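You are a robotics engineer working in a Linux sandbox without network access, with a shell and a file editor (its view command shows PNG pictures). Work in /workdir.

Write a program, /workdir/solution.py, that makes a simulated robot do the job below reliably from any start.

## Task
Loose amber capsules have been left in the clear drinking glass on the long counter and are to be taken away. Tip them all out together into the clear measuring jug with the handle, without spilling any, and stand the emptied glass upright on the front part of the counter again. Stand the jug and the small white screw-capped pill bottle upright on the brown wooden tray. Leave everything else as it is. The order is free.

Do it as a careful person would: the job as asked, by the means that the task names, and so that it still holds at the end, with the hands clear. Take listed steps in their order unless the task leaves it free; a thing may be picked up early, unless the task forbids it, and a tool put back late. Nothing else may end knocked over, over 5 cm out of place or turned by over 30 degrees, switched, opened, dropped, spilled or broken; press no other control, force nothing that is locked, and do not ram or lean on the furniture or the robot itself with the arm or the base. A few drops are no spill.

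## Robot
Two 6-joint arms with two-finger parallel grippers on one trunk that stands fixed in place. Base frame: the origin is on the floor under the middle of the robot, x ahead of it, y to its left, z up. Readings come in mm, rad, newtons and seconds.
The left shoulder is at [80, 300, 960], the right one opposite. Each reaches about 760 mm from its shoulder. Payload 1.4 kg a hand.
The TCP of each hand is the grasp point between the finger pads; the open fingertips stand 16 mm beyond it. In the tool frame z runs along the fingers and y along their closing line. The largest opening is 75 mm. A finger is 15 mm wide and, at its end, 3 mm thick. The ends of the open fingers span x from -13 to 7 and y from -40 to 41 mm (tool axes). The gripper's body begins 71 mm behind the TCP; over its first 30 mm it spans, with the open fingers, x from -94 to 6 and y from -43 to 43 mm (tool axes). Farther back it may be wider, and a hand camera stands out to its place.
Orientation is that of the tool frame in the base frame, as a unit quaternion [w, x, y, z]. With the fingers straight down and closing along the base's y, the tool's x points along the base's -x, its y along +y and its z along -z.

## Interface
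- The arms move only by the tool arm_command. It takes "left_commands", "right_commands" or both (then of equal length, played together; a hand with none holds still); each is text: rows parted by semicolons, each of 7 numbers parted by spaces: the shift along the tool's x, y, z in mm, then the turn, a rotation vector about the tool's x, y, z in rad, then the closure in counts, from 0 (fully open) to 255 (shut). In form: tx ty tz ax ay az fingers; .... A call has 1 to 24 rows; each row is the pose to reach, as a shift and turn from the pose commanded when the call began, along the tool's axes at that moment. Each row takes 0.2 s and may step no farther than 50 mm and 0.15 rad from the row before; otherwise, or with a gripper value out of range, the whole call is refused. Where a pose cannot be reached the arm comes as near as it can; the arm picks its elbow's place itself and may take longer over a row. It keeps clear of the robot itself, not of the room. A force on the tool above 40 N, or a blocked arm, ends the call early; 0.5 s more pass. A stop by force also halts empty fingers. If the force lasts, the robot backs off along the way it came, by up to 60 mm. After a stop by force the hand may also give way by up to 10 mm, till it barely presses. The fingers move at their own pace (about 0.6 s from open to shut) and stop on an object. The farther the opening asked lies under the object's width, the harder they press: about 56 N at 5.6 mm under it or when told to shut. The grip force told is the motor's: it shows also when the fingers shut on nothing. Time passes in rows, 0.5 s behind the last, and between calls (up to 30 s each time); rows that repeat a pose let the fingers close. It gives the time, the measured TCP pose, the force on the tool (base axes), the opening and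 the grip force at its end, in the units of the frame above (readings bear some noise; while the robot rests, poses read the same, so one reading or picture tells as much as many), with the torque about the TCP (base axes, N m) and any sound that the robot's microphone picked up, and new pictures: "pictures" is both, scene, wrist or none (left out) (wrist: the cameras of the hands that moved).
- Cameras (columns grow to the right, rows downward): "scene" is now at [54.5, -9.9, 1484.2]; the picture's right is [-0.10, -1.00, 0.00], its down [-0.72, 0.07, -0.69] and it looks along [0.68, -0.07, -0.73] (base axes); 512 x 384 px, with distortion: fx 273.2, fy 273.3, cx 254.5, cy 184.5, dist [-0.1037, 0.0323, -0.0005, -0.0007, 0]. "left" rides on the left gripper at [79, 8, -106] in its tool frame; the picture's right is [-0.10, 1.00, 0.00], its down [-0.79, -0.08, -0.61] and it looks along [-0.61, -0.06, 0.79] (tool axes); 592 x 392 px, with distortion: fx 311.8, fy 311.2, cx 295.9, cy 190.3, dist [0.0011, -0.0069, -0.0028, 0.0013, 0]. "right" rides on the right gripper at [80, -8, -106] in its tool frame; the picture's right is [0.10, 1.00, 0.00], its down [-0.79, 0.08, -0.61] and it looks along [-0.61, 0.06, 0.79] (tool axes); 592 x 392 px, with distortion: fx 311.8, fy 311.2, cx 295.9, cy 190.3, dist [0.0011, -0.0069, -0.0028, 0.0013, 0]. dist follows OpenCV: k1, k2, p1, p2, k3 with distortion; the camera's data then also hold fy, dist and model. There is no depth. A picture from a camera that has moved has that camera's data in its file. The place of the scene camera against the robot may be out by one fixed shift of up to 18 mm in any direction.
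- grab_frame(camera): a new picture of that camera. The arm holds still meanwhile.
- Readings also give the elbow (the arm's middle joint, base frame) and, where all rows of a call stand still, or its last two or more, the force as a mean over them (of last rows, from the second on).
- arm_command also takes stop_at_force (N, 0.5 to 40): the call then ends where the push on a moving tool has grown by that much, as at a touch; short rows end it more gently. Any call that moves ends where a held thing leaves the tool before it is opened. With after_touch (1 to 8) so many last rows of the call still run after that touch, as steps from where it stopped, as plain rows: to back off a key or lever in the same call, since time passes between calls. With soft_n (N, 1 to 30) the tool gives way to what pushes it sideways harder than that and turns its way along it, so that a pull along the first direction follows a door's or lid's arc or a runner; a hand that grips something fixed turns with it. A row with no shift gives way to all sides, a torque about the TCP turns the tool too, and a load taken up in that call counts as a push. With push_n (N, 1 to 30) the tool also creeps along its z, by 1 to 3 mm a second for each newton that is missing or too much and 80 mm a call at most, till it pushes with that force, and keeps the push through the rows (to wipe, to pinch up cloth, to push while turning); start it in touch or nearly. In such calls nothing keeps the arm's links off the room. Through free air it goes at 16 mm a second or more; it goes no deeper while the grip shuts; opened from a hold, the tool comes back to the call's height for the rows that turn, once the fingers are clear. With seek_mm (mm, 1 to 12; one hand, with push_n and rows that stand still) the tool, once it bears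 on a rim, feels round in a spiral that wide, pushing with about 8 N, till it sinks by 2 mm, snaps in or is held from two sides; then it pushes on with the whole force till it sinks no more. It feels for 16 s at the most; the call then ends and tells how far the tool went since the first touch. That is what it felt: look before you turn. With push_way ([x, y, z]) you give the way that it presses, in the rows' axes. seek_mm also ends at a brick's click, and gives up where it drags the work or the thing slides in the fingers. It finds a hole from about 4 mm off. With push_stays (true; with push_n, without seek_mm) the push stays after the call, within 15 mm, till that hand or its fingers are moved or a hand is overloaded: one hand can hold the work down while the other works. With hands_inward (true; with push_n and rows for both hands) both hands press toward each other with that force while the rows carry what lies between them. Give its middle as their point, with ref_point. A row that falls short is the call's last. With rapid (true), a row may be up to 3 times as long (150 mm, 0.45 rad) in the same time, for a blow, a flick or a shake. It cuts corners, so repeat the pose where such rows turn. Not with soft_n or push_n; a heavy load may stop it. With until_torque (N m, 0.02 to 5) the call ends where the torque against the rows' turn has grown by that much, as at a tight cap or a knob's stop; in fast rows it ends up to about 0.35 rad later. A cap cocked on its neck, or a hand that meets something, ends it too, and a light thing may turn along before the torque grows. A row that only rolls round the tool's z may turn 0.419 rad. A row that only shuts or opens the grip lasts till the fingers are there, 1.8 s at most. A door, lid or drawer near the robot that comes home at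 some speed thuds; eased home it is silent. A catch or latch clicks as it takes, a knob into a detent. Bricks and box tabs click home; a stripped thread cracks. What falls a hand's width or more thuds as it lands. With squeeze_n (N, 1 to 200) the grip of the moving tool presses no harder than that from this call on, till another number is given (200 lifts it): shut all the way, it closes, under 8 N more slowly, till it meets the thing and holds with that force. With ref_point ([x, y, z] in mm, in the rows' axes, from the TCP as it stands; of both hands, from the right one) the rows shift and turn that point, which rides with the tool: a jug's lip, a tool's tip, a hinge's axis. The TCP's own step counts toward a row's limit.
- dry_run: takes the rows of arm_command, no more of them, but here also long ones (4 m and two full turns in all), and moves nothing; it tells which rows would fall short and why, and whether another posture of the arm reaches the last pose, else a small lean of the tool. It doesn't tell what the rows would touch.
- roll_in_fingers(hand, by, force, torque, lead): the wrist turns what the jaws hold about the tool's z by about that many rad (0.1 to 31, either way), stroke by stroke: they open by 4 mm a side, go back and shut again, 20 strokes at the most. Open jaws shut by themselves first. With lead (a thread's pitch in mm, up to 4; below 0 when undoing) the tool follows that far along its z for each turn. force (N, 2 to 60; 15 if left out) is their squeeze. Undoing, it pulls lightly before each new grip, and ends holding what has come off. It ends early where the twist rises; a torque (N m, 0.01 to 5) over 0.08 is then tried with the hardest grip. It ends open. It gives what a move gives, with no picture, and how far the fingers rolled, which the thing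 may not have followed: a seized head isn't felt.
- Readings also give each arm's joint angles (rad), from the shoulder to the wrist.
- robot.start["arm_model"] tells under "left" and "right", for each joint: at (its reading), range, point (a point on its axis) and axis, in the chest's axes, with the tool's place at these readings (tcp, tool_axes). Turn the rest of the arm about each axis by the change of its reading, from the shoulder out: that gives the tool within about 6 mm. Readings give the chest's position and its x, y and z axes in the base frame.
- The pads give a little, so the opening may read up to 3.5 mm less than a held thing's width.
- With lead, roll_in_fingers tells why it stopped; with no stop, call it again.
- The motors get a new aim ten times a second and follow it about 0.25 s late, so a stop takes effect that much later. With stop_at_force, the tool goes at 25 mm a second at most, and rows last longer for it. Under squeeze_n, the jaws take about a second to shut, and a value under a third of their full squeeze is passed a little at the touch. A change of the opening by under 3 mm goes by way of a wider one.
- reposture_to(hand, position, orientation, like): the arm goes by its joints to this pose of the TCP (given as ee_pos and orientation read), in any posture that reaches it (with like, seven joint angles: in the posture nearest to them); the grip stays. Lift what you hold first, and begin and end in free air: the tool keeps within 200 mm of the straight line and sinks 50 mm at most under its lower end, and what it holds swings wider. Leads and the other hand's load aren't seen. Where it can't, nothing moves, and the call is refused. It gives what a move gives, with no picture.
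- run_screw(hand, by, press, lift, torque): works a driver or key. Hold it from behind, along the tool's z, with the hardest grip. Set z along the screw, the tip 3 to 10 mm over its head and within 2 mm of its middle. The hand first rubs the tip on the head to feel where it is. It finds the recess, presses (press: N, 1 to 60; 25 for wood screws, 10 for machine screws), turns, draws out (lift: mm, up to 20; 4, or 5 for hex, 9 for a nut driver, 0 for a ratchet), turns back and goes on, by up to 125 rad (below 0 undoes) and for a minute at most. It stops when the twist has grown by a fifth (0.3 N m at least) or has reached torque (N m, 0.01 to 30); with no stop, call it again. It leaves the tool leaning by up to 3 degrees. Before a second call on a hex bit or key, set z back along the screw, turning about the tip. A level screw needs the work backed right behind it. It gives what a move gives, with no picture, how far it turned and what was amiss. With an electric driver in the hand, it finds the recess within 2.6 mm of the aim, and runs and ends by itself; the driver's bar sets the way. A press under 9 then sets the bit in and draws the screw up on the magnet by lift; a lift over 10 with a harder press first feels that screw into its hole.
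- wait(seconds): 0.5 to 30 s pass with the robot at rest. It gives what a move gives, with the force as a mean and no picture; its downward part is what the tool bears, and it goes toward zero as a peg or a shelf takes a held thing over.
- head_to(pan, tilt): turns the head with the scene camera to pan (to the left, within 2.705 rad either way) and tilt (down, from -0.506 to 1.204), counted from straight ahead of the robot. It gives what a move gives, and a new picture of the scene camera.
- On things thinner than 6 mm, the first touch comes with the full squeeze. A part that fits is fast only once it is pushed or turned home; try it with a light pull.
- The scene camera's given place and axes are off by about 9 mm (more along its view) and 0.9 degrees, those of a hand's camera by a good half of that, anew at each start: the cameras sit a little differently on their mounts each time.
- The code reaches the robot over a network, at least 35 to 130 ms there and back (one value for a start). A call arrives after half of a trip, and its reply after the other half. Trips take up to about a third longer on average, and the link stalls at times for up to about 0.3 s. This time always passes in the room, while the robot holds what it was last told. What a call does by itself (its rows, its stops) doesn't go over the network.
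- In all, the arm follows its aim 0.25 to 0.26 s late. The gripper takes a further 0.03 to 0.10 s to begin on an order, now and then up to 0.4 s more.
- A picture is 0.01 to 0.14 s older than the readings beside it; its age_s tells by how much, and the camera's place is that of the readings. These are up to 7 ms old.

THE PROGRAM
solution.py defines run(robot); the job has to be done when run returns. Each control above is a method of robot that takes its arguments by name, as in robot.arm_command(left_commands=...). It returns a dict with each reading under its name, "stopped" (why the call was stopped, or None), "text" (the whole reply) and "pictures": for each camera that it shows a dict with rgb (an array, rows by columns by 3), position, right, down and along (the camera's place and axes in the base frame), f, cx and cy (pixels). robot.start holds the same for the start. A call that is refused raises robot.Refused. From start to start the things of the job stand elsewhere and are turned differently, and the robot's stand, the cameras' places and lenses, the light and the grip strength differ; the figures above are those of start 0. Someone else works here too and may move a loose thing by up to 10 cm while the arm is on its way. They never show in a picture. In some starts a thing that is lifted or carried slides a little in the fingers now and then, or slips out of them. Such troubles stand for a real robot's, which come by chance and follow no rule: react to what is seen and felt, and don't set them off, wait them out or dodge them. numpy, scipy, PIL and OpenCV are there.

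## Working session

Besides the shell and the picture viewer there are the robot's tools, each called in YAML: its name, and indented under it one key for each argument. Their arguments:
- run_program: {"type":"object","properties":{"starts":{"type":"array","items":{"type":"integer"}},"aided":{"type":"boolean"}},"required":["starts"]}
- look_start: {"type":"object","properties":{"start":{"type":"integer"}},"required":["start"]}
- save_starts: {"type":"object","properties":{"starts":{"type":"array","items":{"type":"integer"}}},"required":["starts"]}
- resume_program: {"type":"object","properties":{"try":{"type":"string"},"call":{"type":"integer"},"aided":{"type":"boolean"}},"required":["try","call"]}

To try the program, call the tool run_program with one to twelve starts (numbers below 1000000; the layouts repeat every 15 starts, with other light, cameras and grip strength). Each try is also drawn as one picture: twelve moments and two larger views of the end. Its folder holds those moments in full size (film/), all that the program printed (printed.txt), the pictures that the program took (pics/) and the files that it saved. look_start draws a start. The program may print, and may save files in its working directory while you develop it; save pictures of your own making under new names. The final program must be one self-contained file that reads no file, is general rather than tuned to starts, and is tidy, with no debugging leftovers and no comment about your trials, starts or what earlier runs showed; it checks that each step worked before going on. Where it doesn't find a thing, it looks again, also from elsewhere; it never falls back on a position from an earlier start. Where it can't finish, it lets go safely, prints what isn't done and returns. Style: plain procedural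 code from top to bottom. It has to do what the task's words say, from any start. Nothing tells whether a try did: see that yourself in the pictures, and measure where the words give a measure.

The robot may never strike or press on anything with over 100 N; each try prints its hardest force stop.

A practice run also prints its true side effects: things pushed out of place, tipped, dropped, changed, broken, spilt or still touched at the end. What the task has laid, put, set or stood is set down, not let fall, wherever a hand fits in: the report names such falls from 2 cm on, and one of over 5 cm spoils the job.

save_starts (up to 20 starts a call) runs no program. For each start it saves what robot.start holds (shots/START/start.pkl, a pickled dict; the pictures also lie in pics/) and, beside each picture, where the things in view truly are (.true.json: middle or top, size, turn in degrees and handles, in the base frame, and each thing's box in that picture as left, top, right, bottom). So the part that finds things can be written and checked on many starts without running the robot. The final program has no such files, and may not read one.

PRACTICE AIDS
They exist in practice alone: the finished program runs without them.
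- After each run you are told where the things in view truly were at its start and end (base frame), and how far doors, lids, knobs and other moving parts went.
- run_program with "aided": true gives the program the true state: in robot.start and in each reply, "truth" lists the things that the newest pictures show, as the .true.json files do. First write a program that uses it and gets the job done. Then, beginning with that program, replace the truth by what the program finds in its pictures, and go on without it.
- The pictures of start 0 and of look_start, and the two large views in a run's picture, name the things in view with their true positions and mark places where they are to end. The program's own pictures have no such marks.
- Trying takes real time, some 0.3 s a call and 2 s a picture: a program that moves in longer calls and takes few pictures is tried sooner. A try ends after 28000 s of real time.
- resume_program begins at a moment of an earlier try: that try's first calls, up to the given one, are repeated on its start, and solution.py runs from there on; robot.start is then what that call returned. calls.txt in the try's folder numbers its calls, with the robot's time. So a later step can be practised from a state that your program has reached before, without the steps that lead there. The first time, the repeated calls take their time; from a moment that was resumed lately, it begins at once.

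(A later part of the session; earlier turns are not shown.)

```bash
cd /workdir/dev; cat p1.py p2.py
```

```text
"""Tip the capsules from the glass into the jug, then stand the jug and the pill bottle on the tray.

The arms first look over the counter and calibrate themselves from those pictures. Things are
found by matching their outlines to the edges in the hand cameras' pictures, and are looked at
again before and after every grasp. Lengths are in mm, angles in rad unless they are times DEG.
"""
from itertools import product
from types import SimpleNamespace

import cv2
import numpy as np
from scipy.spatial.distance import cdist
from scipy.spatial.transform import Rotation

DEG = np.pi / 180
UP = np.array([0.0, 0.0, 1.0])
SIDE = {"left": 1, "right": -1}
OTHER = {"left": "right", "right": "left"}


class Trouble(Exception):
    """A step did not work."""


# ---------------------------------------------------------------- the arms
# Joint angles are counted from: upper arm upright, forearm and fingers straight ahead.

UPPER_ARM, FOREARM, WRIST = 264.0, (245.0, 60.0), 74.0
WRIST_TO_TCP = np.array([44.0, 0.0, 166.3])
JOINT_LOW = np.array([-2.5, -1.535, -1.535, -1.535, -1.535, -2.059])
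JOINT_HIGH = np.array([2.5, 2.059, 1.483, 1.535, 1.535, 2.059])
PLAY = np.array([0.09, 0.02, 0, 0, 0.05, 0.04]) * DEG
MIRROR = {"left": np.ones(6), "right": np.array([-1, 1, 1, 1, -1, -1])}


def turn(axis, angle):
    """Rotation matrices about x, y or z (axis 0, 1 or 2)."""
    m = np.zeros(np.shape(angle) + (3, 3))
    i, j = (axis + 1) % 3, (axis + 2) % 3
    m[..., axis, axis] = 1
    m[..., i, i] = m[..., j, j] = np.cos(angle)
    m[..., j, i] = np.sin(angle)
    m[..., i, j] = -np.sin(angle)
    return m


def spin(vector):
    return Rotation.from_rotvec(vector).as_matrix()


def length(v):
    return np.linalg.norm(v, axis=-1)


def unit(v):
    return v / (length(v)[..., None] + 1e-12)


def apply(R, v):
    return (R @ np.asarray(v, float)[..., None])[..., 0]


def facing(heading, pitch, roll=0.0):
    """Tool axes for fingers that point along heading and pitch downwards, the camera underneath."""
    return turn(2, heading) @ turn(1, pitch + np.pi / 2) @ turn(2, roll)


def forward(hand, q):
    """TCP, tool axes, and a point on and the axis of each joint."""
    r1 = turn(2, q[..., 0])
    r2 = r1 @ turn(1, q[..., 1])
    r3 = r2 @ turn(1, q[..., 2])
    r4 = r3 @ turn(1, q[..., 3])
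    R = r4 @ facing(q[..., 4], 0.0, q[..., 5])
    base = np.broadcast_to([60.0, 300.0 * SIDE[hand], 960.0], r1.shape[:-1])
    shoulder = base + 20 * r1[..., 0]
    elbow = shoulder + UPPER_ARM * r2[..., 2]
    fore = elbow + FOREARM[0] * r3[..., 0] + FOREARM[1] * r3[..., 2]
    wrist = fore + WRIST * r4[..., 0]
    points = np.stack([base, shoulder, elbow, fore, wrist, wrist], -2)
    axes = np.stack([r1[..., 2], r1[..., 1], r1[..., 1], r1[..., 1], r4[..., 2], R[..., 2]], -2)
    return wrist + R @ WRIST_TO_TCP, R, points, axes


def inverse(hand, p, R):
    """Joint angles for a tool pose, NaN where it is out of reach."""
    w = p - R @ WRIST_TO_TCP - [60.0, 300.0 * SIDE[hand], 960.0]
    q1 = np.arctan2(w[..., 1], w[..., 0])
    local = turn(2, -q1) @ R
    slope = np.arctan2(-local[..., 2, 2], local[..., 0, 2])
    q5 = np.arcsin(np.clip(local[..., 1, 2], -1, 1))
    q6 = np.arctan2(local[..., 1, 0], local[..., 1, 1])
    ahead = length(w[..., :2]) - 20 - WRIST * np.cos(slope)
    above = w[..., 2] + WRIST * np.sin(slope)
    a, b, c = UPPER_ARM, np.hypot(*FOREARM), np.hypot(ahead, above)
    with np.errstate(invalid="ignore"):
        q2 = np.arctan2(ahead, above) - np.arccos((a * a + c * c - b * b) / (2 * a * c))
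        q3 = np.arccos((c * c - a * a - b * b) / (2 * a * b)) - np.arctan2(*FOREARM)
    return np.stack([q1, q2, q3, slope - q2 - q3, q5, q6], -1)


def slack(state, hand, q):
    """How far the motors are from their limits and the elbow from being straight."""
    q = q - state.errors[hand][:6]
    room = np.minimum(np.minimum(q - JOINT_LOW, JOINT_HIGH - q).min(-1), q[..., 2] + 1.05)
    return np.nan_to_num(room, nan=-1.0)


def read_joints(reply, hand):
    q = np.array(reply[hand + "_joint angles"])[[0, 1, 3, 4, 5, 6]]
    return (q - [0, 0, np.pi / 2, 0, np.pi / 2, 0]) * [-1, 1, 1, 1, 1, -1] * MIRROR[hand]


def weight_torques(hand, q, centres, weights):
    """Torques about the joints (N m) from weights (N) on the links behind them, the last on the tool."""
    points, axes = forward(hand, q)[2:]
    levers = np.cross(centres - points[:, None], -UP) @ axes[..., None]
    return np.triu(levers[..., 0] / 1000) @ np.array(weights, float)


def own_torques(hand, q):
    p, R, points = forward(hand, q)[:3]
    centres = np.vstack([(points[:-1] + points[1:]) / 2, p + R @ [-44, 0, -100]])
    return weight_torques(hand, q, centres, [0, 14.7, 9.8, 4.9, 3.9, 5.9])


def bend(hand, q):
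    """How much the joints give, behind their motors, under the arm's own weight."""
    return own_torques(hand, q) * [0, 0.05, 0.05, 0.5, 0.6, 0] * DEG


def true_joints(state, hand, reply=None):
    reply = reply or state.reply
    q = read_joints(reply, hand)
    return q + state.errors[hand][:6] + bend(hand, q) - PLAY * reply.get(hand + "_way", 0)


def tool_pose(state, hand, reply=None):
    return forward(hand, true_joints(state, hand, reply))[:2]


# Balls (x, y, z, radius) in the tool's axes; a finger's y counts from its inner face.
FINGER_BALLS = np.array([[-2, 2, 9, 7], [-5, 2, -3, 10], [-10, 3, -18, 13], [-9, 7, -38, 14], [-32, 6, -36, 13],
                         [-9, 12, -58, 16], [-35, 12, -58, 16], [-60, 12, -60, 15], [-83, 12, -66, 15]], float)
BODY_BALLS = np.array([[x, y, -88, 20] for x in (-12, -44, -76) for y in (-40, -14, 14, 40)]
                      + [[-44, 0, z, 33] for z in (-115, -145, -175)]
                      + [[x, 0, -119, 11] for x in (0, 20, 40, 60)], float)


def arm_balls(hand, q, opening):
    """Centres and radii of balls that cover the arm: fingers, gripper, camera, then the links."""
    p, R, points, axes = forward(hand, q)
    finger = FINGER_BALLS + [0, opening / 2, 0, 0]
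    balls = np.vstack([finger, finger * [1, -1, 1, 1], BODY_BALLS, [87, 8 * SIDE[hand], -114, 17]])
    steps = np.linspace(0, 1, 5)[:, None]
    links = [points[..., j, None, :] * (1 - steps) + points[..., j + 1, None, :] * steps for j in (1, 2)]
    motor = points[..., 4, None, :] + 62 * axes[..., 4, None, :]
    centres = np.concatenate([p[..., None, :] + balls[:, :3] @ np.swapaxes(R, -1, -2), motor] + links, -2)
    return centres, np.r_[balls[:, 3], [45.0] * 11]


# ---------------------------------------------------------------- cameras and self-calibration

FINGERTIP = np.array([4.0, 1.5, 15.0])
FINGER_CORNERS = [np.array([[6, 0, 16], [6, 4, 16], [-10, 0, 16], [-31, 0, -17], [6, 9, -17], [6, 0, -17]], float),
                  np.array([[-31, 0, -17], [6, 9, -17], [6, 0, -17], [-57, 0, -42], [6, 25, -52], [6, 25, -70],
                            [6, 0, -70], [-57, 0, -70]], float)]
PALM_CORNERS = np.array([[x, y, z] for x in (6, -94) for y in (-45, 45) for z in (-63, -85)], float)


def camera_axes(picture):
    return Rotation.from_matrix(np.column_stack([picture[k] for k in ("right", "down", "along")])).as_matrix()


def nominal_mount(start, hand):
    """The hand camera's given place and axes in the tool's axes."""
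    p, R = forward(hand, read_joints(start, hand))[:2]
    picture = start["pictures"][hand]
    return (picture["position"] - p) @ R, R.T @ camera_axes(picture)


def mount(state, hand):
    place, axes = state.mounts[hand]
    return place + state.errors[hand][6:9], spin(state.errors[hand][9:]) @ axes


def camera_pose(state, hand, reply):
    p, R = tool_pose(state, hand, reply)
    place, axes = mount(state, hand)
    return p + R @ place, R @ axes


def lens_matrix(picture):
    return np.array([[picture["f"], 0, picture["cx"]], [0, picture["fy"], picture["cy"]], [0, 0, 1]])


def new_view(hand, picture, reply):
    """A picture, freed of its distortion, with the readings that go with it."""
    K = lens_matrix(picture)
    rgb = cv2.undistort(np.ascontiguousarray(picture["rgb"]), K, np.array(picture["dist"], float))
    return SimpleNamespace(hand=hand, rgb=rgb, reply=reply, focal=np.diag(K)[:2], middle=K[:2, 2])


def pixels(view, local):
    """Pixels of points that are given in the camera's axes."""
    return local[..., :2] / np.maximum(local[..., 2:], 1.0) * view.focal + view.middle


def project(view, points):
    return pixels(view, (points - view.place) @ view.axes)


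def cross_matrix(v):
    return np.cross(np.eye(3), v[..., None, :])


def pixel_slopes(view, local):
    """How the pixels of points change with the points, in the camera's axes."""
    depth = np.maximum(local[:, 2], 50.0)[:, None]
    slopes = np.concatenate([np.eye(2) / depth[..., None], (-local[:, :2] / depth ** 2)[..., None]], 2)
    return slopes * view.focal[:, None]


def fingertip_points(opening):
    return (FINGERTIP + [0, opening / 2, 0]) * np.array([[1, 1, 1], [1, -1, 1]])


def fingertip_pixels(state, views):
    """Where one camera sees the tips of its open fingers, which are dark in all of its pictures."""
    grey = np.max([v.rgb.mean(2) for v in views], 0).astype(np.float32)
    place, axes = state.mounts[views[0].hand]
    tips = []
    for u, v in pixels(views[0], (fingertip_points(75) - place) @ axes).astype(int):
        window = cv2.resize(grey[v - 45:v + 45, u - 45:u + 45], None, fx=4, fy=4)
        dark = window < np.percentile(window, [3, 70]).mean()
        labels, boxes = cv2.connectedComponentsWithStats(dark.astype(np.uint8))[1:3]
        rows, columns = np.nonzero(labels == 1 + boxes[1:, cv2.CC_STAT_AREA].argmax())
        tip = np.array([columns[rows < rows.min() + 12].mean(), rows.min()])
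        tips.append((tip + 0.5) / 4 - 0.5 + [u - 45, v - 45])
    return np.array(tips)


def feature_tracks(views, posed):
    """Rows of (view, track, column, row) for spots that several pictures show.

    Once the views are posed, only spots that agree with their poses are paired."""
    parent = {}

    def root(node):
        while parent.setdefault(node, node) != node:
            node = parent[node]
        return node

    for i, a in enumerate(views):
        for j, b in enumerate(views[:i]):
            rays_a = np.c_[(a.spots - a.middle) / a.focal, np.ones(len(a.spots))] @ a.axes.T
            rays_b = np.c_[(b.spots - b.middle) / b.focal, np.ones(len(b.spots))] @ b.axes.T
            miss = np.abs(unit(np.cross(b.place - a.place, rays_a)) @ unit(rays_b).T)
            unlike = np.sqrt(np.maximum(2 - 2 * a.looks @ b.looks.T, 0)) + (miss > (0.012 if posed else 0.14))
            best, two = unlike.argmin(1), np.partition(unlike, 1, axis=1)
            mutual = unlike.argmin(0)[best] == np.arange(len(best))
            pairs = np.flatnonzero(mutual & (two[:, 0] < 0.8 * two[:, 1]) & (two[:, 0] < 0.45))
            if not posed and len(pairs) >= 12:
                agree = cv2.findEssentialMat(a.spots[pairs], b.spots[best[pairs]],
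                                             np.vstack([np.c_[np.diag(a.focal), a.middle], UP]),
                                             cv2.USAC_MAGSAC, 0.999, 1.0)[1]
                pairs = pairs[:0] if agree is None else pairs[agree.ravel() > 0]
            if len(pairs) >= (5 if posed else 12):
                for k in pairs:
                    parent[root((i, k))] = root((j, best[k]))
    groups = {}
    for node in list(parent):
        groups.setdefault(root(node), []).append(node)
    tracks = [g for g in groups.values() if len({i for i, k in g}) == len(g)]
    return np.array([(i, n, *views[i].spots[k]) for n, g in enumerate(tracks) for i, k in g]).reshape(-1, 4)


def adjust(state, views, tracks, tips, widest):
    """Bundle adjustment of each arm's six joint offsets and its camera's shift and turn on its mount.

    Every view also gets a small error of its own. Returns the number of sightings that agree."""
    seen_in, track, seen_at = tracks[:, 0].astype(int), tracks[:, 1].astype(int), tracks[:, 2:]
    n_views, n_tracks = len(views), track.max() + 1
    arm_spread = np.r_[np.array([1.5, 0.4, 0.4, 2.5, 1.5, 2.0]) * DEG, [5.0] * 3, [0.4 * DEG] * 3]
    spread = np.r_[arm_spread, arm_spread, np.tile([0.5] * 3 + [0.12 * DEG] * 3, n_views)]
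    x = np.r_[state.errors["left"], state.errors["right"], np.zeros(6 * n_views)]
    first = {"left": 0, "right": 12}
    state.errors = {hand: x[k:k + 12] for hand, k in first.items()}
    spots = None
    for step in range(22):
        chain = np.eye(6 * n_views, len(x), 24)
        for i, view in enumerate(views):
            own, k = x[24 + 6 * i:30 + 6 * i], first[view.hand]
            place, axes = camera_pose(state, view.hand, view.reply)
            view.place, view.axes = place + own[:3], spin(own[3:]) @ axes
            R, points, joint_axes = forward(view.hand, true_joints(state, view.hand, view.reply))[1:]
            chain[6 * i:6 * i + 6, k:k + 12] = np.block([[np.cross(joint_axes, place - points).T, R, 0 * R],
                                                         [joint_axes.T, 0 * R, R]])
        places = np.array([v.place for v in views])[seen_in]
        axes = np.array([v.axes for v in views])[seen_in]
        if spots is None:
            rays = unit(apply(axes, np.c_[(seen_at - views[0].middle) / views[0].focal, np.ones(len(track))]))
            across = np.eye(3) * 1.001 - rays[:, :, None] * rays[:, None, :]
            lhs, rhs = np.zeros((n_tracks, 3, 3)), np.zeros((n_tracks, 3))
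            np.add.at(lhs, track, across)
            np.add.at(rhs, track, apply(across, places + 600 * rays))
            spots = apply(np.linalg.inv(lhs), rhs)
        local = apply(np.swapaxes(axes, 1, 2), spots[track] - places)
        miss = seen_at - pixels(views[0], local)
        weight = (local[:, 2] > 80) / (max(0.6, widest * 0.75 ** step) ** 2 + length(miss) ** 2)
        by_spot = pixel_slopes(views[0], local) @ np.swapaxes(axes, 1, 2)
        slopes = np.concatenate([-by_spot, by_spot @ cross_matrix(spots[track] - places), by_spot, miss[..., None]], 2)
        products = np.swapaxes(slopes, 1, 2) @ slopes * weight[:, None, None]
        of_view, of_spot = np.zeros((n_views, 10, 10)), np.zeros((n_tracks, 10, 10))
        np.add.at(of_view, seen_in, products)
        np.add.at(of_spot, track, products)
        coupling = np.zeros((n_tracks, n_views, 6, 3))
        coupling[track, seen_in] = products[:, :6, 6:9]
        coupling = coupling.reshape(n_tracks, -1, 3)
        loose = np.linalg.inv(of_spot[:, 6:9, 6:9] + 1e-6 * np.eye(3))
        lhs = -np.tensordot(coupling @ loose, coupling, ([0, 2], [0, 2]))
        rhs = of_view[:, :6, 9].ravel() - apply(coupling @ loose, of_spot[:, 6:9, 9]).sum(0)
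        for i in range(n_views):
            lhs[6 * i:6 * i + 6, 6 * i:6 * i + 6] += of_view[i, :6, :6]
        lhs, rhs = chain.T @ lhs @ chain + np.diag(spread ** -2), chain.T @ rhs - x / spread ** 2
        for hand, k in first.items():
            place, axes = mount(state, hand)
            reach = fingertip_points(state.widest[hand]) - place
            by_tip = pixel_slopes(views[0], reach @ axes) @ axes.T
            slopes = np.concatenate([-by_tip, by_tip @ cross_matrix(reach)], 2).reshape(4, 6)
            lhs[k + 6:k + 12, k + 6:k + 12] += slopes.T @ slopes / 0.4 ** 2
            rhs[k + 6:k + 12] += slopes.T @ (tips[hand] - pixels(views[0], reach @ axes)).ravel() / 0.4 ** 2
        change = np.linalg.solve(lhs, rhs)
        x += change
        spots += apply(loose, of_spot[:, 6:9, 9] - (chain @ change) @ coupling)
    return np.bincount(seen_in, length(miss) < 1, n_views)


def calibrate(state, views):
    """Find the errors of both arms and cameras from pictures of the same room."""
    sift = cv2.SIFT_create(contrastThreshold=0.012, enable_precise_upscale=True)
    tips = {}
    for hand in SIDE:
        own = [v for v in views if v.hand == hand]
        tips[hand] = fingertip_pixels(state, own)
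        gripper = (np.max([v.rgb.mean(2) for v in own], 0) < 110).astype(np.uint8)
        for view in own:
            points, looks = sift.detectAndCompute(cv2.cvtColor(view.rgb, cv2.COLOR_RGB2GRAY),
                                                  1 - cv2.dilate(gripper, np.ones((11, 11))))
            view.spots = np.array([p.pt for p in points])
            view.looks = np.sqrt(looks / looks.sum(1, keepdims=True))
            view.place, view.axes = camera_pose(state, hand, view.reply)
    for posed, widest in ((False, 15.0), (True, 4.0), (True, 2.0)):
        tracks = feature_tracks(views, posed)
        if len(tracks) < 100:
            return False
        agreeing = adjust(state, views, tracks, tips, widest)
    state.agreeing = agreeing
    return all(np.median([n for n, v in zip(agreeing, views) if v.hand == hand]) >= 25 for hand in SIDE)


# ---------------------------------------------------------------- seeing things
# A thing's pose is the middle of its foot (x, y, z), its lean about x and y, and its turn about its axis.

def ring(height, radius, count, opaque=False):
    """Rows of point, direction and outward normal; a line with no normal shows from all sides."""
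    out = turn(2, np.arange(count) * 2 * np.pi / count)
    return np.c_[radius * out[..., 0] + height * UP, out[..., 1], opaque * out[..., 0]]


def line(a, b, count, normal=(0, 0, 0)):
    a, b = np.array(a, float), np.array(b, float)
    return np.array([[*(a + (b - a) * (k + 0.5) / count), *unit(b - a), *normal] for k in range(count)])


def rectangle(half_length, half_width, height, facing_out=0):
    corners = np.array([[half_length, half_width, height]] * 4) * [[1, 1, 1], [-1, 1, 1], [-1, -1, 1], [1, -1, 1]]
    return np.vstack([line(a, b, int(length(b - a) / 28), facing_out * np.cross(unit(b - a), UP))
                      for a, b in zip(corners, np.roll(corners, -1, 0))])


def flank(heights, radii, count):
    """Rows of height, radius and slope along the side of a round thing."""
    z = np.interp(np.arange(count) + 0.5, [0, count], [heights[0], heights[-1]])
    return np.c_[z, np.interp(z, heights, radii), np.interp(z + 0.5, heights, radii) - np.interp(z - 0.5, heights, radii)]


def tint(points, amber=0.0, dark=0.0, white=0.0):
    return np.c_[points[:, :3], np.tile([amber, dark, white], (len(points), 1))]


def new_shape(lines, side=np.zeros((0, 3)), tints=np.zeros((0, 6)), step=5.0, turns=(0.0,), lying=0.0):
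    """What shows of a thing, and how to search for it. If it is on its side, lying is the height of its axis."""
    return SimpleNamespace(lines=np.vstack(lines), flank=side, tints=tints, step=step, turns=np.array(turns),
                           lying=lying)


GLASS_SIDE = [0, 15, 30, 45, 60, 85, 100], [29, 30.3, 33, 34.3, 35.3, 36.5, 37]
BOTTLE_SIDE = [0, 62, 72, 80, 100], [26, 26, 21.5, 21.5, 21.5]
JUG_SIDE = [0, 145], [49, 58.3]
HANDLE_OUT = 94.0
TRAY_HALF, TRAY_WALL, TRAY_FLOOR, TRAY_HEIGHT = np.array([178.2, 67.0]), 8.0, 7.0, 32.0

GLASS = new_shape([ring(100, 36.5, 20), ring(0.5, 28.5, 10)], flank(*GLASS_SIDE, 16))
FULL_GLASS = new_shape([ring(100, 36.5, 20), ring(0.5, 28.5, 10, True), ring(13, 25, 10, True)], GLASS.flank,
                       tint(np.vstack([ring(19, 7, 3), ring(19, 17, 7)]), amber=0.3))
BOTTLE = new_shape([ring(99, 20.7, 16), ring(79.5, 21.3, 8, True), ring(55, 26, 16, True), ring(1.5, 25.5, 12, True)],
                   np.vstack([flank([3, 60], [26, 26], 8), flank([63, 75], [25.5, 19.5], 2), flank([81, 98], [21.3, 21.3], 4)]),
                   tint(np.vstack([ring(z, 10, 3) for z in (18, 34, 50, 95)]), white=0.12))
LYING_BOTTLE = new_shape([BOTTLE.lines], BOTTLE.flank, BOTTLE.tints, 9.0, np.arange(0, 360, 15) * DEG, 26.0)
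JUG = new_shape([ring(145, 57.7, 20), ring(0, 39.5, 16), ring(1, 49.3, 12)], flank(*JUG_SIDE, 16), step=6.0)
HANDLE = new_shape([line([-36, y, 140], [-5, y, 140], 3) for y in (-9, 9)]
                   + [line([-141, y, 145], [-163, y / 6, 145], 3) for y in (-30, 30)], flank([50, 128], [8.5, 8.5], 10))
TRAY = new_shape([rectangle(*TRAY_HALF, TRAY_HEIGHT), rectangle(*TRAY_HALF, 0, 1)],
                 tints=np.vstack([tint(rectangle(*TRAY_HALF - 14, 20), dark=1), tint(rectangle(*TRAY_HALF + 22, 20), dark=-0.5)]),
                 step=22.0, turns=np.arange(0, 180, 10) * DEG)
COUNTER_EDGE = new_shape([line([x, -400, z], [x, 500, z], 24) for x, z in ((0, 0), (-2, -34))],
                         step=4.0, turns=np.arange(-8, 8.1, 0.5) * DEG)


def prepare(state, view):
    """Pose a view, and mark its edges, its colours and what the robot itself hides in it."""
    view.place, view.axes = camera_pose(state, view.hand, view.reply)
    clear = np.ones(view.rgb.shape[:2], np.float32)
    p, R = tool_pose(state, view.hand, view.reply)
    gap = [0, view.reply[view.hand + "_opening"] / 2, 0]
    for corners in [(c + gap) * [1, side, 1] for c in FINGER_CORNERS for side in (1, -1)] + [PALM_CORNERS]:
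        cv2.fillConvexPoly(clear, cv2.convexHull(project(view, p + corners @ R.T).round().astype(np.int32)), 0)
    other = OTHER[view.hand]
    centres, radii = arm_balls(other, true_joints(state, other, view.reply), view.reply[other + "_opening"])
    for local, radius in zip((centres - view.place) @ view.axes, radii):
        if local[2] > radius + 20:
            size = radius * view.focal[0] * length(local) / local[2] ** 2
            cv2.circle(clear, pixels(view, local).round().astype(int), int(size), 0, -1)
    clear[:2] = clear[-2:] = clear[:, :2] = clear[:, -2:] = 0
    clear = cv2.erode(clear, np.ones((7, 7)))

    logs = np.log(cv2.GaussianBlur(view.rgb.astype(np.float32), (0, 0), 0.8) + 20)
    light, warmth = logs.mean(2), logs[..., 0] - logs[..., 2]
    tones = np.dstack([light, 1.5 * warmth])
    gx, gy = cv2.Scharr(tones, -1, 1, 0) / 32, cv2.Scharr(tones, -1, 0, 1) / 32
    xx, yy, xy = (gx * gx).sum(2), (gy * gy).sum(2), (gx * gy).sum(2)
    power = xx + yy + 1e-12
    grain = np.percentile(power[clear > 0], 25)
    crest = clear * power / cv2.dilate(power, None) / (power + cv2.GaussianBlur(power, (0, 0), 3) + 4 * grain)
    view.edges = {0: np.dstack([(xx - yy) * crest, 2 * xy * crest, clear])}

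    bright = (light > np.percentile(light[clear > 0], 50)) & (clear > 0)
    light, warmth = light - np.median(light[bright]), warmth - np.median(warmth[bright])
    redness = logs[..., 0] - logs[..., 1] - np.median((logs[..., 0] - logs[..., 1])[bright])
    amber = (warmth > 0.22) & (light > -1.0) & (redness < 0.55 * warmth)
    view.colours = np.dstack([amber, light < -0.55, (warmth < -0.06) & (light > -0.7), clear > 0]) * clear[..., None]
    return view


def sample(image, at):
    return cv2.remap(image, np.clip(at, -9, 9999).astype(np.float32), None, cv2.INTER_LINEAR)


def edges_at(view, at, spread):
    """The view's edges at some pixels, widened so that they still count about that many pixels off."""
    sigma = int(2 ** np.floor(np.clip(np.log2(spread + 1e-3) + 0.5, -1, 4)))
    if sigma not in view.edges:
        blurred = cv2.GaussianBlur(view.edges[0], (0, 0), sigma)
        view.edges[sigma] = blurred[::sigma, ::sigma] * np.float32([1 + sigma / 2, 1 + sigma / 2, 1])
    return sample(view.edges[sigma], at / max(sigma, 1))


def pose_axes(poses):
    return turn(0, poses[..., 3]) @ turn(1, poses[..., 4]) @ turn(2, poses[..., 5])


def outline(shape, view, feet, axes):
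    """Points and directions of a thing's outline in the camera's axes, and which of them face it."""
    feet, axes = (feet - view.place) @ view.axes, view.axes.T @ axes
    feet, to_camera = feet[:, None].astype(np.float32), np.swapaxes(axes, 1, 2).astype(np.float32)
    points, ways, normals = [part.astype(np.float32) @ to_camera for part in np.split(shape.lines, 3, 1)]
    points += feet
    shown = (points * normals).sum(-1) <= 0
    z, radius, slope = shape.flank.astype(np.float32).T[..., None]
    axis = to_camera[:, 2:]
    above = -(feet * axis).sum(-1, keepdims=True)
    towards = -feet - above * axis
    cosine = (radius + slope * (above - z)) / length(towards)[..., None]
    across = np.sqrt(np.maximum(1 - cosine ** 2, 0)) * np.cross(axis, unit(towards))
    for out in (cosine * unit(towards) + across, cosine * unit(towards) - across):
        points = np.concatenate([points, feet + z * axis + radius * out], 1)
        ways = np.concatenate([ways, axis + slope * out], 1)
        shown = np.concatenate([shown, np.abs(cosine[..., 0]) < 1], 1)
    return points, ways, shown & (points[..., 2] > 30)


def agreement(shape, views, poses, blur=0.0):
    """How well the pictures bear out each pose, from about 0 to 1, and how many pictures' worth is seen."""
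    feet, axes = poses[:, :3], pose_axes(poses)
    edges = colour = seen = seen_colour = share = 0
    for view in views:
        points, ways, shown = outline(shape, view, feet, axes)
        du, dv = np.moveaxis(ways[..., :2] * points[..., 2:] - points[..., :2] * ways[..., 2:], -1, 0)
        spread = blur * view.focal[0] / length(np.median(feet, 0) - view.place)
        found = edges_at(view, pixels(view, points), spread) * shown[..., None]
        edges += ((found[..., 0] * (dv * dv - du * du) - found[..., 1] * 2 * du * dv) / (du * du + dv * dv + 1e-6)).mean(1)
        seen += found[..., 2].mean(1)
        share += found[..., 2].sum(1) / np.maximum(shown.sum(1), 1)
        if len(shape.tints):
            spots = (feet[:, None] + shape.tints[:, :3] @ np.swapaxes(axes, 1, 2) - view.place) @ view.axes
            found = sample(view.colours, pixels(view, spots)) * (spots[..., 2:] > 30)
            colour += (found[..., :3] * shape.tints[:, 3:]).sum(-1).mean(1)
            seen_colour += found[..., 3].mean(1)
    doubt = 0.15 * np.sqrt(len(views))
    return edges / (seen + doubt) + colour / (seen_colour + doubt), share


def refine(shape, views, pose, steps, rounds=7):
    """The best pose near a given one. Each row of steps is a way in which it may be off, and how far."""
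    chance = np.random.default_rng(0)
    sizes = length(steps * [1, 1, 1, 60, 60, 100])
    middle, cover = np.zeros(len(steps)), np.eye(len(steps))
    for k in range(rounds):
        tries = chance.multivariate_normal(middle, cover, 60 * len(steps))
        blur = 0.45 * np.sqrt(np.mean(np.diag(cover) * sizes ** 2))
        merit = agreement(shape, views, pose + tries @ steps, blur)[0] * np.exp(-0.01 * length(tries) ** 2)
        best = tries[np.argsort(-merit)[:len(tries) // 8]]
        middle, cover = best.mean(0), 0.8 * np.cov(best.T) + 0.15 * cover
    score, seen = agreement(shape, views, (pose + middle @ steps)[None])
    return pose + middle @ steps, score[0], seen[0]


def resting_steps(shape, across, up):
    """The ways in which the pose of a thing on the counter may be off."""
    turns = [across / 70, 0] if shape.lying else [0, across / 200 * (len(shape.turns) > 1)]
    steps = np.diag([across, across, up, 0, *turns])
    return steps[steps.any(1)]


def search(shape, views, low, high, height):
    """The best pose on a floor of that height, with the foot in a rectangle."""
    x, y, yaw = np.meshgrid(*[np.arange(a, b + 1, shape.step) for a, b in zip(low, high)], shape.turns, indexing="ij")
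    angles = [0 * x + np.pi / 2, yaw, 0 * x] if shape.lying else [0 * x, 0 * x, yaw]
    poses = np.stack([x, y, 0 * x + height + shape.lying, *angles], -1).reshape(-1, 6)
    scores = np.concatenate([agreement(shape, views, part, 0.5 * shape.step)[0]
                             for part in np.array_split(poses, len(poses) // 2000 + 1)])
    fits = []
    for k in range(3):
        pose = poses[scores.argmax()]
        fits.append(refine(shape, views, pose, resting_steps(shape, 0.6 * shape.step, 1.0)))
        scores[length(poses[:, :2] - pose[:2]) < 3 * shape.step] = -1
    return max(fits, key=lambda fit: fit[1])
```

```bash
cd /workdir/dev; cat p3.py; cat wrap.py stage.py mk.sh
```

```text
# ---------------------------------------------------------------- keeping clear

CLUTTER = ((250, 65), (400, 450))  # from so far behind the counter's front edge on, things stand so high
ARMS_APART = 35.0
PARK = np.array([25, -30, 0, 80, 0, 0]) * DEG


def things(state):
    return [state.glass, state.jug, state.bottle]


def corner_gap(a, b):
    """Distance from a body that ends at a = 0 one way and at b = 0 the other."""
    return np.hypot(np.maximum(a, 0), np.maximum(b, 0)) + np.minimum(np.maximum(a, b), 0)


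def in_frame(pose, points):
    return (points - pose[:3]) @ pose_axes(pose)


def room_gap(state, points, radii, grasped=None, floor=True):
    """The least distance of balls from the counter and all that stands on it.

    The fingers, whose balls come first, may touch the body of the grasped thing."""
    height = points[..., 2] - state.counter[2]
    gaps = [2 * (height - radii)] * floor
    gaps += [corner_gap(back - in_frame(state.counter, points)[..., 0], height - tall) - radii for back, tall in CLUTTER]
    from_wall = np.abs(in_frame(state.tray.pose, points)[..., :2]) - TRAY_HALF + TRAY_WALL / 2
    gaps.append(corner_gap(np.abs(from_wall.max(-1)) - TRAY_WALL / 2, height - TRAY_HEIGHT) - radii)
    for thing in things(state):
        if thing.hand is None:
            local = in_frame(thing.pose, points)
            for out, radius, tall in thing.posts:
                beyond = np.maximum(local[..., 2] - tall, -local[..., 2])
                gaps.append(corner_gap(length(local[..., :2] - [out, 0]) - radius, beyond) - radii)
                if grasped and thing.name == grasped.name and out == 0:
                    gaps[-1][..., :2 * len(FINGER_BALLS)] = np.inf
    return np.min(gaps, (0, -1))


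def arm_gap(hand, q, other_q):
    """The least distance between the two arms, for rows of joint angles of each."""
    centres, radii = arm_balls(hand, q, 75)
    others = arm_balls(OTHER[hand], other_q, 75)[0].reshape(-1, 3)
    apart = cdist(centres.reshape(-1, 3), others) - np.tile(radii, len(other_q))
    return (apart.min(1).reshape(len(q), -1) - radii).min(1)


def held_by(state, hand):
    return next((thing for thing in things(state) if thing.hand == hand), None)


def load_gap(state, hand, q, thing, hold):
    p, R = forward(hand, q)[:2]
    return room_gap(state, p[:, None] + (hold.foot + thing.hull @ hold.axes.T) @ np.swapaxes(R, 1, 2), 0.0)


def clearance(state, hand, q):
    """The least distances of an arm, with what it holds, from the room and from the other arm."""
    gap = room_gap(state, *arm_balls(hand, q, state.reply[hand + "_opening"]))
    thing = held_by(state, hand)
    if thing:
        gap = np.minimum(gap, load_gap(state, hand, q, thing, thing.hold))
    return np.c_[gap, arm_gap(hand, q, state.goal[OTHER[hand]][None]) - ARMS_APART]


def swing(a, b):
    """Joint angles that change evenly from a to b."""
    return np.linspace(a, b, 2 + int(np.abs(b - a).max() / 0.04))


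def straight(hand, a, b):
    """Joint angles that take the tool from a to b in a straight line, turning evenly."""
    (p, p_end), (R, R_end) = forward(hand, np.array([a, b]))[:2]
    twist = Rotation.from_matrix(R_end @ R.T).as_rotvec()
    share = np.linspace(0, 1, 2 + int(length(p_end - p) / 12 + length(twist) / 0.06))[:, None]
    return inverse(hand, p + share * (p_end - p), spin(share * twist) @ R)


def shifted(hand, q, shift):
    p, R = forward(hand, q)[:2]
    return inverse(hand, p + shift, R)


def travelled(hand, path):
    """The way along a path, with turns counted by how far they move the gripper's ends."""
    p, R = forward(hand, path)[:2]
    steps = np.maximum(length(np.diff(p, axis=0)), 340 * length(np.diff(R, axis=0).reshape(-1, 9)) / np.sqrt(2))
    return np.r_[0, np.cumsum(np.maximum(steps, 270 * np.abs(np.diff(path, axis=0)).max(1)))]


def route(state, hand, goal):
    """A short path to the goal that keeps clear. A held vessel stays level, and over the counter if it can."""
    start, thing = state.goal[hand], held_by(state, hand)
    if clearance(state, hand, goal[None]).min() < 0:
        return None
    detours = []
    for end in (start, goal):
        inward = -turn(2, end[0])[:, 0]
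        ways = [shifted(hand, end, up * UP + back * inward) for up in (0, 50, 110, 180) for back in (0, 70, 150)]
        detours.append([straight(hand, end, q) for q in ways if slack(state, hand, q) > 0.02] or [end[None]])
    choices = []
    for out, back in product(*detours):
        middles = [(0, straight(hand, out[-1], back[-1]))] if thing else []
        if thing is None or thing is state.bottle:
            middles.append((300, swing(out[-1], back[-1])))
        for cost, middle in middles:
            path = np.vstack([out, middle, back[::-1]])
            if slack(state, hand, path).min() > min(0.02, slack(state, hand, start) - 0.01):
                inside = in_frame(state.counter, forward(hand, path)[0])[:, 0].min() if thing else np.inf
                choices.append((cost + travelled(hand, path)[-1] + 4 * max(0, 70 - inside), path))
    best, best_margin = None, -12
    for cost, path in sorted(choices, key=lambda choice: choice[0]):
        way, gap = travelled(hand, path)[:, None], clearance(state, hand, path)
        wanted = np.minimum(28, np.minimum(gap[0] + 0.25 * way, gap[-1] + 0.25 * (way[-1] - way)) - 3)
        margin = (gap - wanted).min()
        if margin > best_margin and (gap > np.minimum(4, np.minimum(gap[0], gap[-1]) - 2)).all():
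            best, best_margin = path, margin
        if best_margin >= 0:
            break
    return best


# ---------------------------------------------------------------- moving

FRICTION = np.array([0.2, 0.19, 0.3, 0.12, 0.26, 0.3]) * DEG
FRICTION_PER_NM = np.array([0, 0.05, 0, 0.25, 0.73, 0]) * DEG
SOFTNESS = np.array([0.78, 0.78, 0.78, 5.7, 5.7, 5.7]) * DEG  # how far the motors give under 1 N m of load


def motor_aims(state, hand, rows):
    """Aims that bring the joints to these angles in spite of their offsets, their friction and the load."""
    thing, aims = held_by(state, hand), []
    for q in rows:
        state.way[hand] = np.clip(state.way[hand] + (q - state.goal[hand]) / (0.15 * DEG), -1, 1)
        state.goal[hand] = q
        load = np.zeros(6)
        if thing and thing.lifted:
            p, R = forward(hand, q)[:2]
            centre = p + R @ (thing.hold.foot + 0.42 * thing.posts[0][2] * thing.hold.axes[:, 2])
            load = weight_torques(hand, q, np.tile(centre, (6, 1)), [0] * 5 + [thing.weight])
        friction = FRICTION + FRICTION_PER_NM * np.abs(own_torques(hand, q) + load)
        aims.append(q - state.errors[hand][:6] - bend(hand, q) - SOFTNESS * load + friction * state.way[hand])
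    return np.array(aims)


def take_aim(robot, state, hand, aim):
    p, R = forward(hand, aim)[:2]
    state.reply = robot.reposture_to(hand=hand, position=p.tolist(),
                                     orientation=np.roll(Rotation.from_matrix(R).as_quat(), 1).tolist())
    state.aim[hand] = aim


def command(robot, state, aims):
    """One call with rows of motor angles for one hand or both."""
    aims, texts = {hand: np.clip(rows, JOINT_LOW + 0.01, JOINT_HIGH - 0.01) for hand, rows in aims.items()}, {}
    for hand, rows in aims.items():
        p0, R0 = forward(hand, state.aim[hand])[:2]
        p, R = forward(hand, rows)[:2]
        steps = np.c_[(p - p0) @ R0, Rotation.from_matrix(R0.T @ R).as_rotvec()]
        texts[hand + "_commands"] = ";".join(" ".join(f"{v:.4f}" for v in step) + f" {state.closure[hand]}"
                                             for step in steps)
    try:
        reply = robot.arm_command(**texts)
    except robot.Refused:
        state.goal.update({hand: true_joints(state, hand) for hand in aims})
        raise
    state.reply = {**reply, **{hand + "_way": state.way[hand] for hand in SIDE}}
    state.aim.update({hand: rows[-1] for hand, rows in aims.items()})
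    if reply["stopped"] or "out of reach" in reply["text"]:
        note("STOP", reply["text"])
        state.views = []
        for thing in things(state) + [state.tray]:
            thing.sure = False
        for hand in aims:
            state.aim[hand], state.goal[hand] = read_joints(reply, hand), true_joints(state, hand)
            state.way[hand] = np.zeros(6)
        for hand in aims if "commanded pose is now the measured one" not in reply["text"] else ():
            take_aim(robot, state, hand, state.aim[hand])
        raise Trouble(reply["stopped"] or "a move fell short")


def has_slid(state, thing):
    return abs(state.reply[thing.hand + "_opening"] - thing.width) > 3


def follow(robot, state, paths, speed=200.0, carried=None):
    """Move one hand or both along their paths, starting and stopping gently and minding a carried thing."""
    ways = {hand: travelled(hand, path) + 1e-6 * np.arange(len(path)) for hand, path in paths.items()}
    rows = max(way[-1] for way in ways.values()) / (0.2 * speed)
    calls = 1 + int(rows / (6 if carried else 19))
    pace = np.ones(3 + int(rows / calls))
    pace[[0, -1]] = 0.4
    for k in range(calls):
        share = (k + np.cumsum(np.r_[pace, 0]) / pace.sum()) / calls
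        points = {hand: np.column_stack([np.interp(share * ways[hand][-1], ways[hand], q) for q in path.T])
                  for hand, path in paths.items()}
        command(robot, state, {hand: motor_aims(state, hand, points[hand]) for hand in paths})
        if carried and has_slid(state, carried):
            raise Trouble(f"the {carried.name} has slid in the fingers")


def settle(robot, state, hand, within=(2.5, 2.5, 2.5)):
    """Nudge the joints until the tool lies this near its goal, along the tool's axes."""
    goal = target = state.goal[hand]
    p, R, points, axes = forward(hand, goal)
    slopes, trim = np.cross(axes, p - points).T, np.zeros(6)
    for attempt in range(7):
        q = true_joints(state, hand)
        if (np.abs(slopes @ (goal - q) @ R) < within).all() and np.abs(goal - q).max() < 1.2 * DEG:
            return
        trim = np.clip(trim + 0.4 * (target - q), -1.2 * DEG, 1.2 * DEG)
        # The wrist makes up for what is too small a step for the arm's sticky joints.
        target = np.where(np.r_[np.abs(goal - q)[:3] < 0.3 * DEG, [False] * 3], q, goal)
        target[3:5] += np.linalg.solve(slopes[:, 3:5].T @ slopes[:, 3:5] + 40 ** 2 * np.eye(2),
                                       slopes[:, 3:5].T @ slopes @ (goal - target))
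        state.way[hand] = np.where(np.abs(target - q) > 0.1 * DEG, np.sign(target - q), 0.3 * state.way[hand])
        command(robot, state, {hand: motor_aims(state, hand, [goal, goal]) + target - goal + trim})
    if length(slopes @ (goal - true_joints(state, hand))) > 8:
        raise Trouble(f"the {hand} hand doesn't get to its place")


def slide(robot, state, hand, goal, speed=50.0):
    path = straight(hand, state.goal[hand], goal) if slack(state, hand, goal) > 0 else goal[None]
    if slack(state, hand, path).min() <= 0:
        raise Trouble(f"the {hand} hand can't reach that far")
    follow(robot, state, {hand: path}, speed)


def park(robot, state, hand):
    goal = PARK * MIRROR[hand]
    if np.abs(goal - state.goal[hand]).max() > 0.01:
        path = route(state, hand, goal)
        if path is None:
            raise Trouble(f"the {hand} arm has no clear way back")
        follow(robot, state, {hand: path})


def travel(robot, state, hand, goal):
    """Go to the goal by a clear way, parking the other arm if that helps."""
    path = route(state, hand, goal)
    if path is None and not held_by(state, OTHER[hand]):
        park(robot, state, OTHER[hand])
        path = route(state, hand, goal)
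    if path is None:
        raise Trouble(f"the {hand} arm has no clear way")
    follow(robot, state, {hand: path}, 110.0 if held_by(state, hand) else 200.0, held_by(state, hand))


def set_fingers(robot, state, hand, opening):
    state.closure[hand] = int(255 * (1 - opening / 75))
    state.way[hand] = 0.3 * state.way[hand]
    command(robot, state, {hand: motor_aims(state, hand, [state.goal[hand]] * 5)})


# ---- development harness ----
_run = run
LOG = []
def run(robot):
    import pickle, threading, os, sys, traceback, time
    log = LOG
    class Rec:
        start = robot.start
        Refused = robot.Refused
        def __getattr__(self, name):
            def call(**kw):
                r = getattr(robot, name)(**kw)
                log.append((name, kw, r))
                return r
            return call
    rec = Rec()
    def dump():
        pickle.dump((rec.start, log, globals().get('TRACE')), open('log.pkl', 'wb'))
    def bark():
        print('WATCHDOG'); sys.stdout.flush(); dump(); os._exit(3)
    t = threading.Timer(2400, bark); t.daemon = True; t.start()
    t0 = time.time()
    try:
        _run(rec)
    finally:
        t.cancel(); dump(); print('real %.0f s, cpu %.0f s' % (time.time() - t0, time.process_time()))
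HOLDS = []
_measure_hold = measure_hold
def measure_hold(state, thing, views):
    before = thing.hold
    _measure_hold(state, thing, views)
    HOLDS.append(dict(call=len(LOG), name=thing.name, hand=thing.hand, full=thing.shape is FULL_GLASS, before=vars(before), after=vars(thing.hold), n=len(views)))
def note(*a):
    import time
    np.set_printoptions(precision=1, suppress=True, linewidth=200)
    f = lambda x: '%.2f' % x if isinstance(x, (float, np.floating)) else '[' + ' '.join(map(f, x)) + ']' if isinstance(x, (list, tuple)) else str(x)
    with open('notes.txt', 'a') as out: print('#%d' % len(LOG), *map(f, a), file=out)
def keep(state):
    global TRACE
    TRACE = dict(errors=state.errors, counter=state.counter, holds=HOLDS)

# ---- dev: push the bottle over, then let the program recover
_work, _in_place, _ahead = work, is_in_place, is_pour_ahead
def work(robot, state):
    global is_in_place, is_pour_ahead
    state.poured = state.emptied = True
    B = state.bottle
    look_round(robot, state)
    rng = np.random.default_rng(int(abs(state.errors["left"][0]) * 1e7))
    for rnd in range(3):
        done = False
        for attempt in range(200):
            psi = rng.uniform(0, 2 * np.pi); d = turn(2, psi)[:, 0]
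            land = B.pose[:3] + 80 * d
            x = in_frame(state.counter, land)[0]
            if not 60 < x < 215 or length(land[:2] - state.glass.pose[:2]) < 100 or length(land[:2] - state.jug.pose[:2]) < 140: continue
            hand = "left" if B.pose[1] > 0 else "right"
            R = facing(heading_to(hand, B.pose), rng.uniform(40, 60) * DEG)
            q = inverse(hand, B.pose[:3] + np.array([-55 * d + 150 * UP, -55 * d + 98 * UP, 22 * d + 98 * UP, 22 * d + 160 * UP]), R)
            if slack(state, hand, q).min() < 0.05 or room_gap(imagined(state, B, hand=hand), *arm_balls(hand, q, 75)).min() < 10: continue
            try:
                travel(robot, state, hand, q[0]); set_fingers(robot, state, hand, 5)
                for g in q[1:]: slide(robot, state, hand, g, 60.0)
                set_fingers(robot, state, hand, 75)
            except Trouble as t:
                print("stage", t)
            done = True
            break
        print("round", rnd, "pushed", done, round(psi / DEG)); note("ROUND", rnd, psi / DEG)
        B.sure, B.tries, state.views = False, 0, []
        last = rnd == 2
        is_in_place = lambda state, thing: thing is not B or (_in_place(state, B) if last else is_upright(B.pose))
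        is_pour_ahead = lambda state: not last
        for step in range(8):
            try:
                if not next_step(robot, state): break
            except (Trouble, robot.Refused) as t:
                print("Trying again:", t); note("TROUBLE", t); state.troubles += 1
        print("  picks", B.tries, "upright", is_upright(B.pose), B.sure)
        if not is_upright(B.pose): break
#!/bin/sh
cd /workdir/dev; cat p1.py p2.py p3.py p4.py $1 wrap.py > ../solution.py; python3 -m py_compile ../solution.py && wc -l ../solution.py
```

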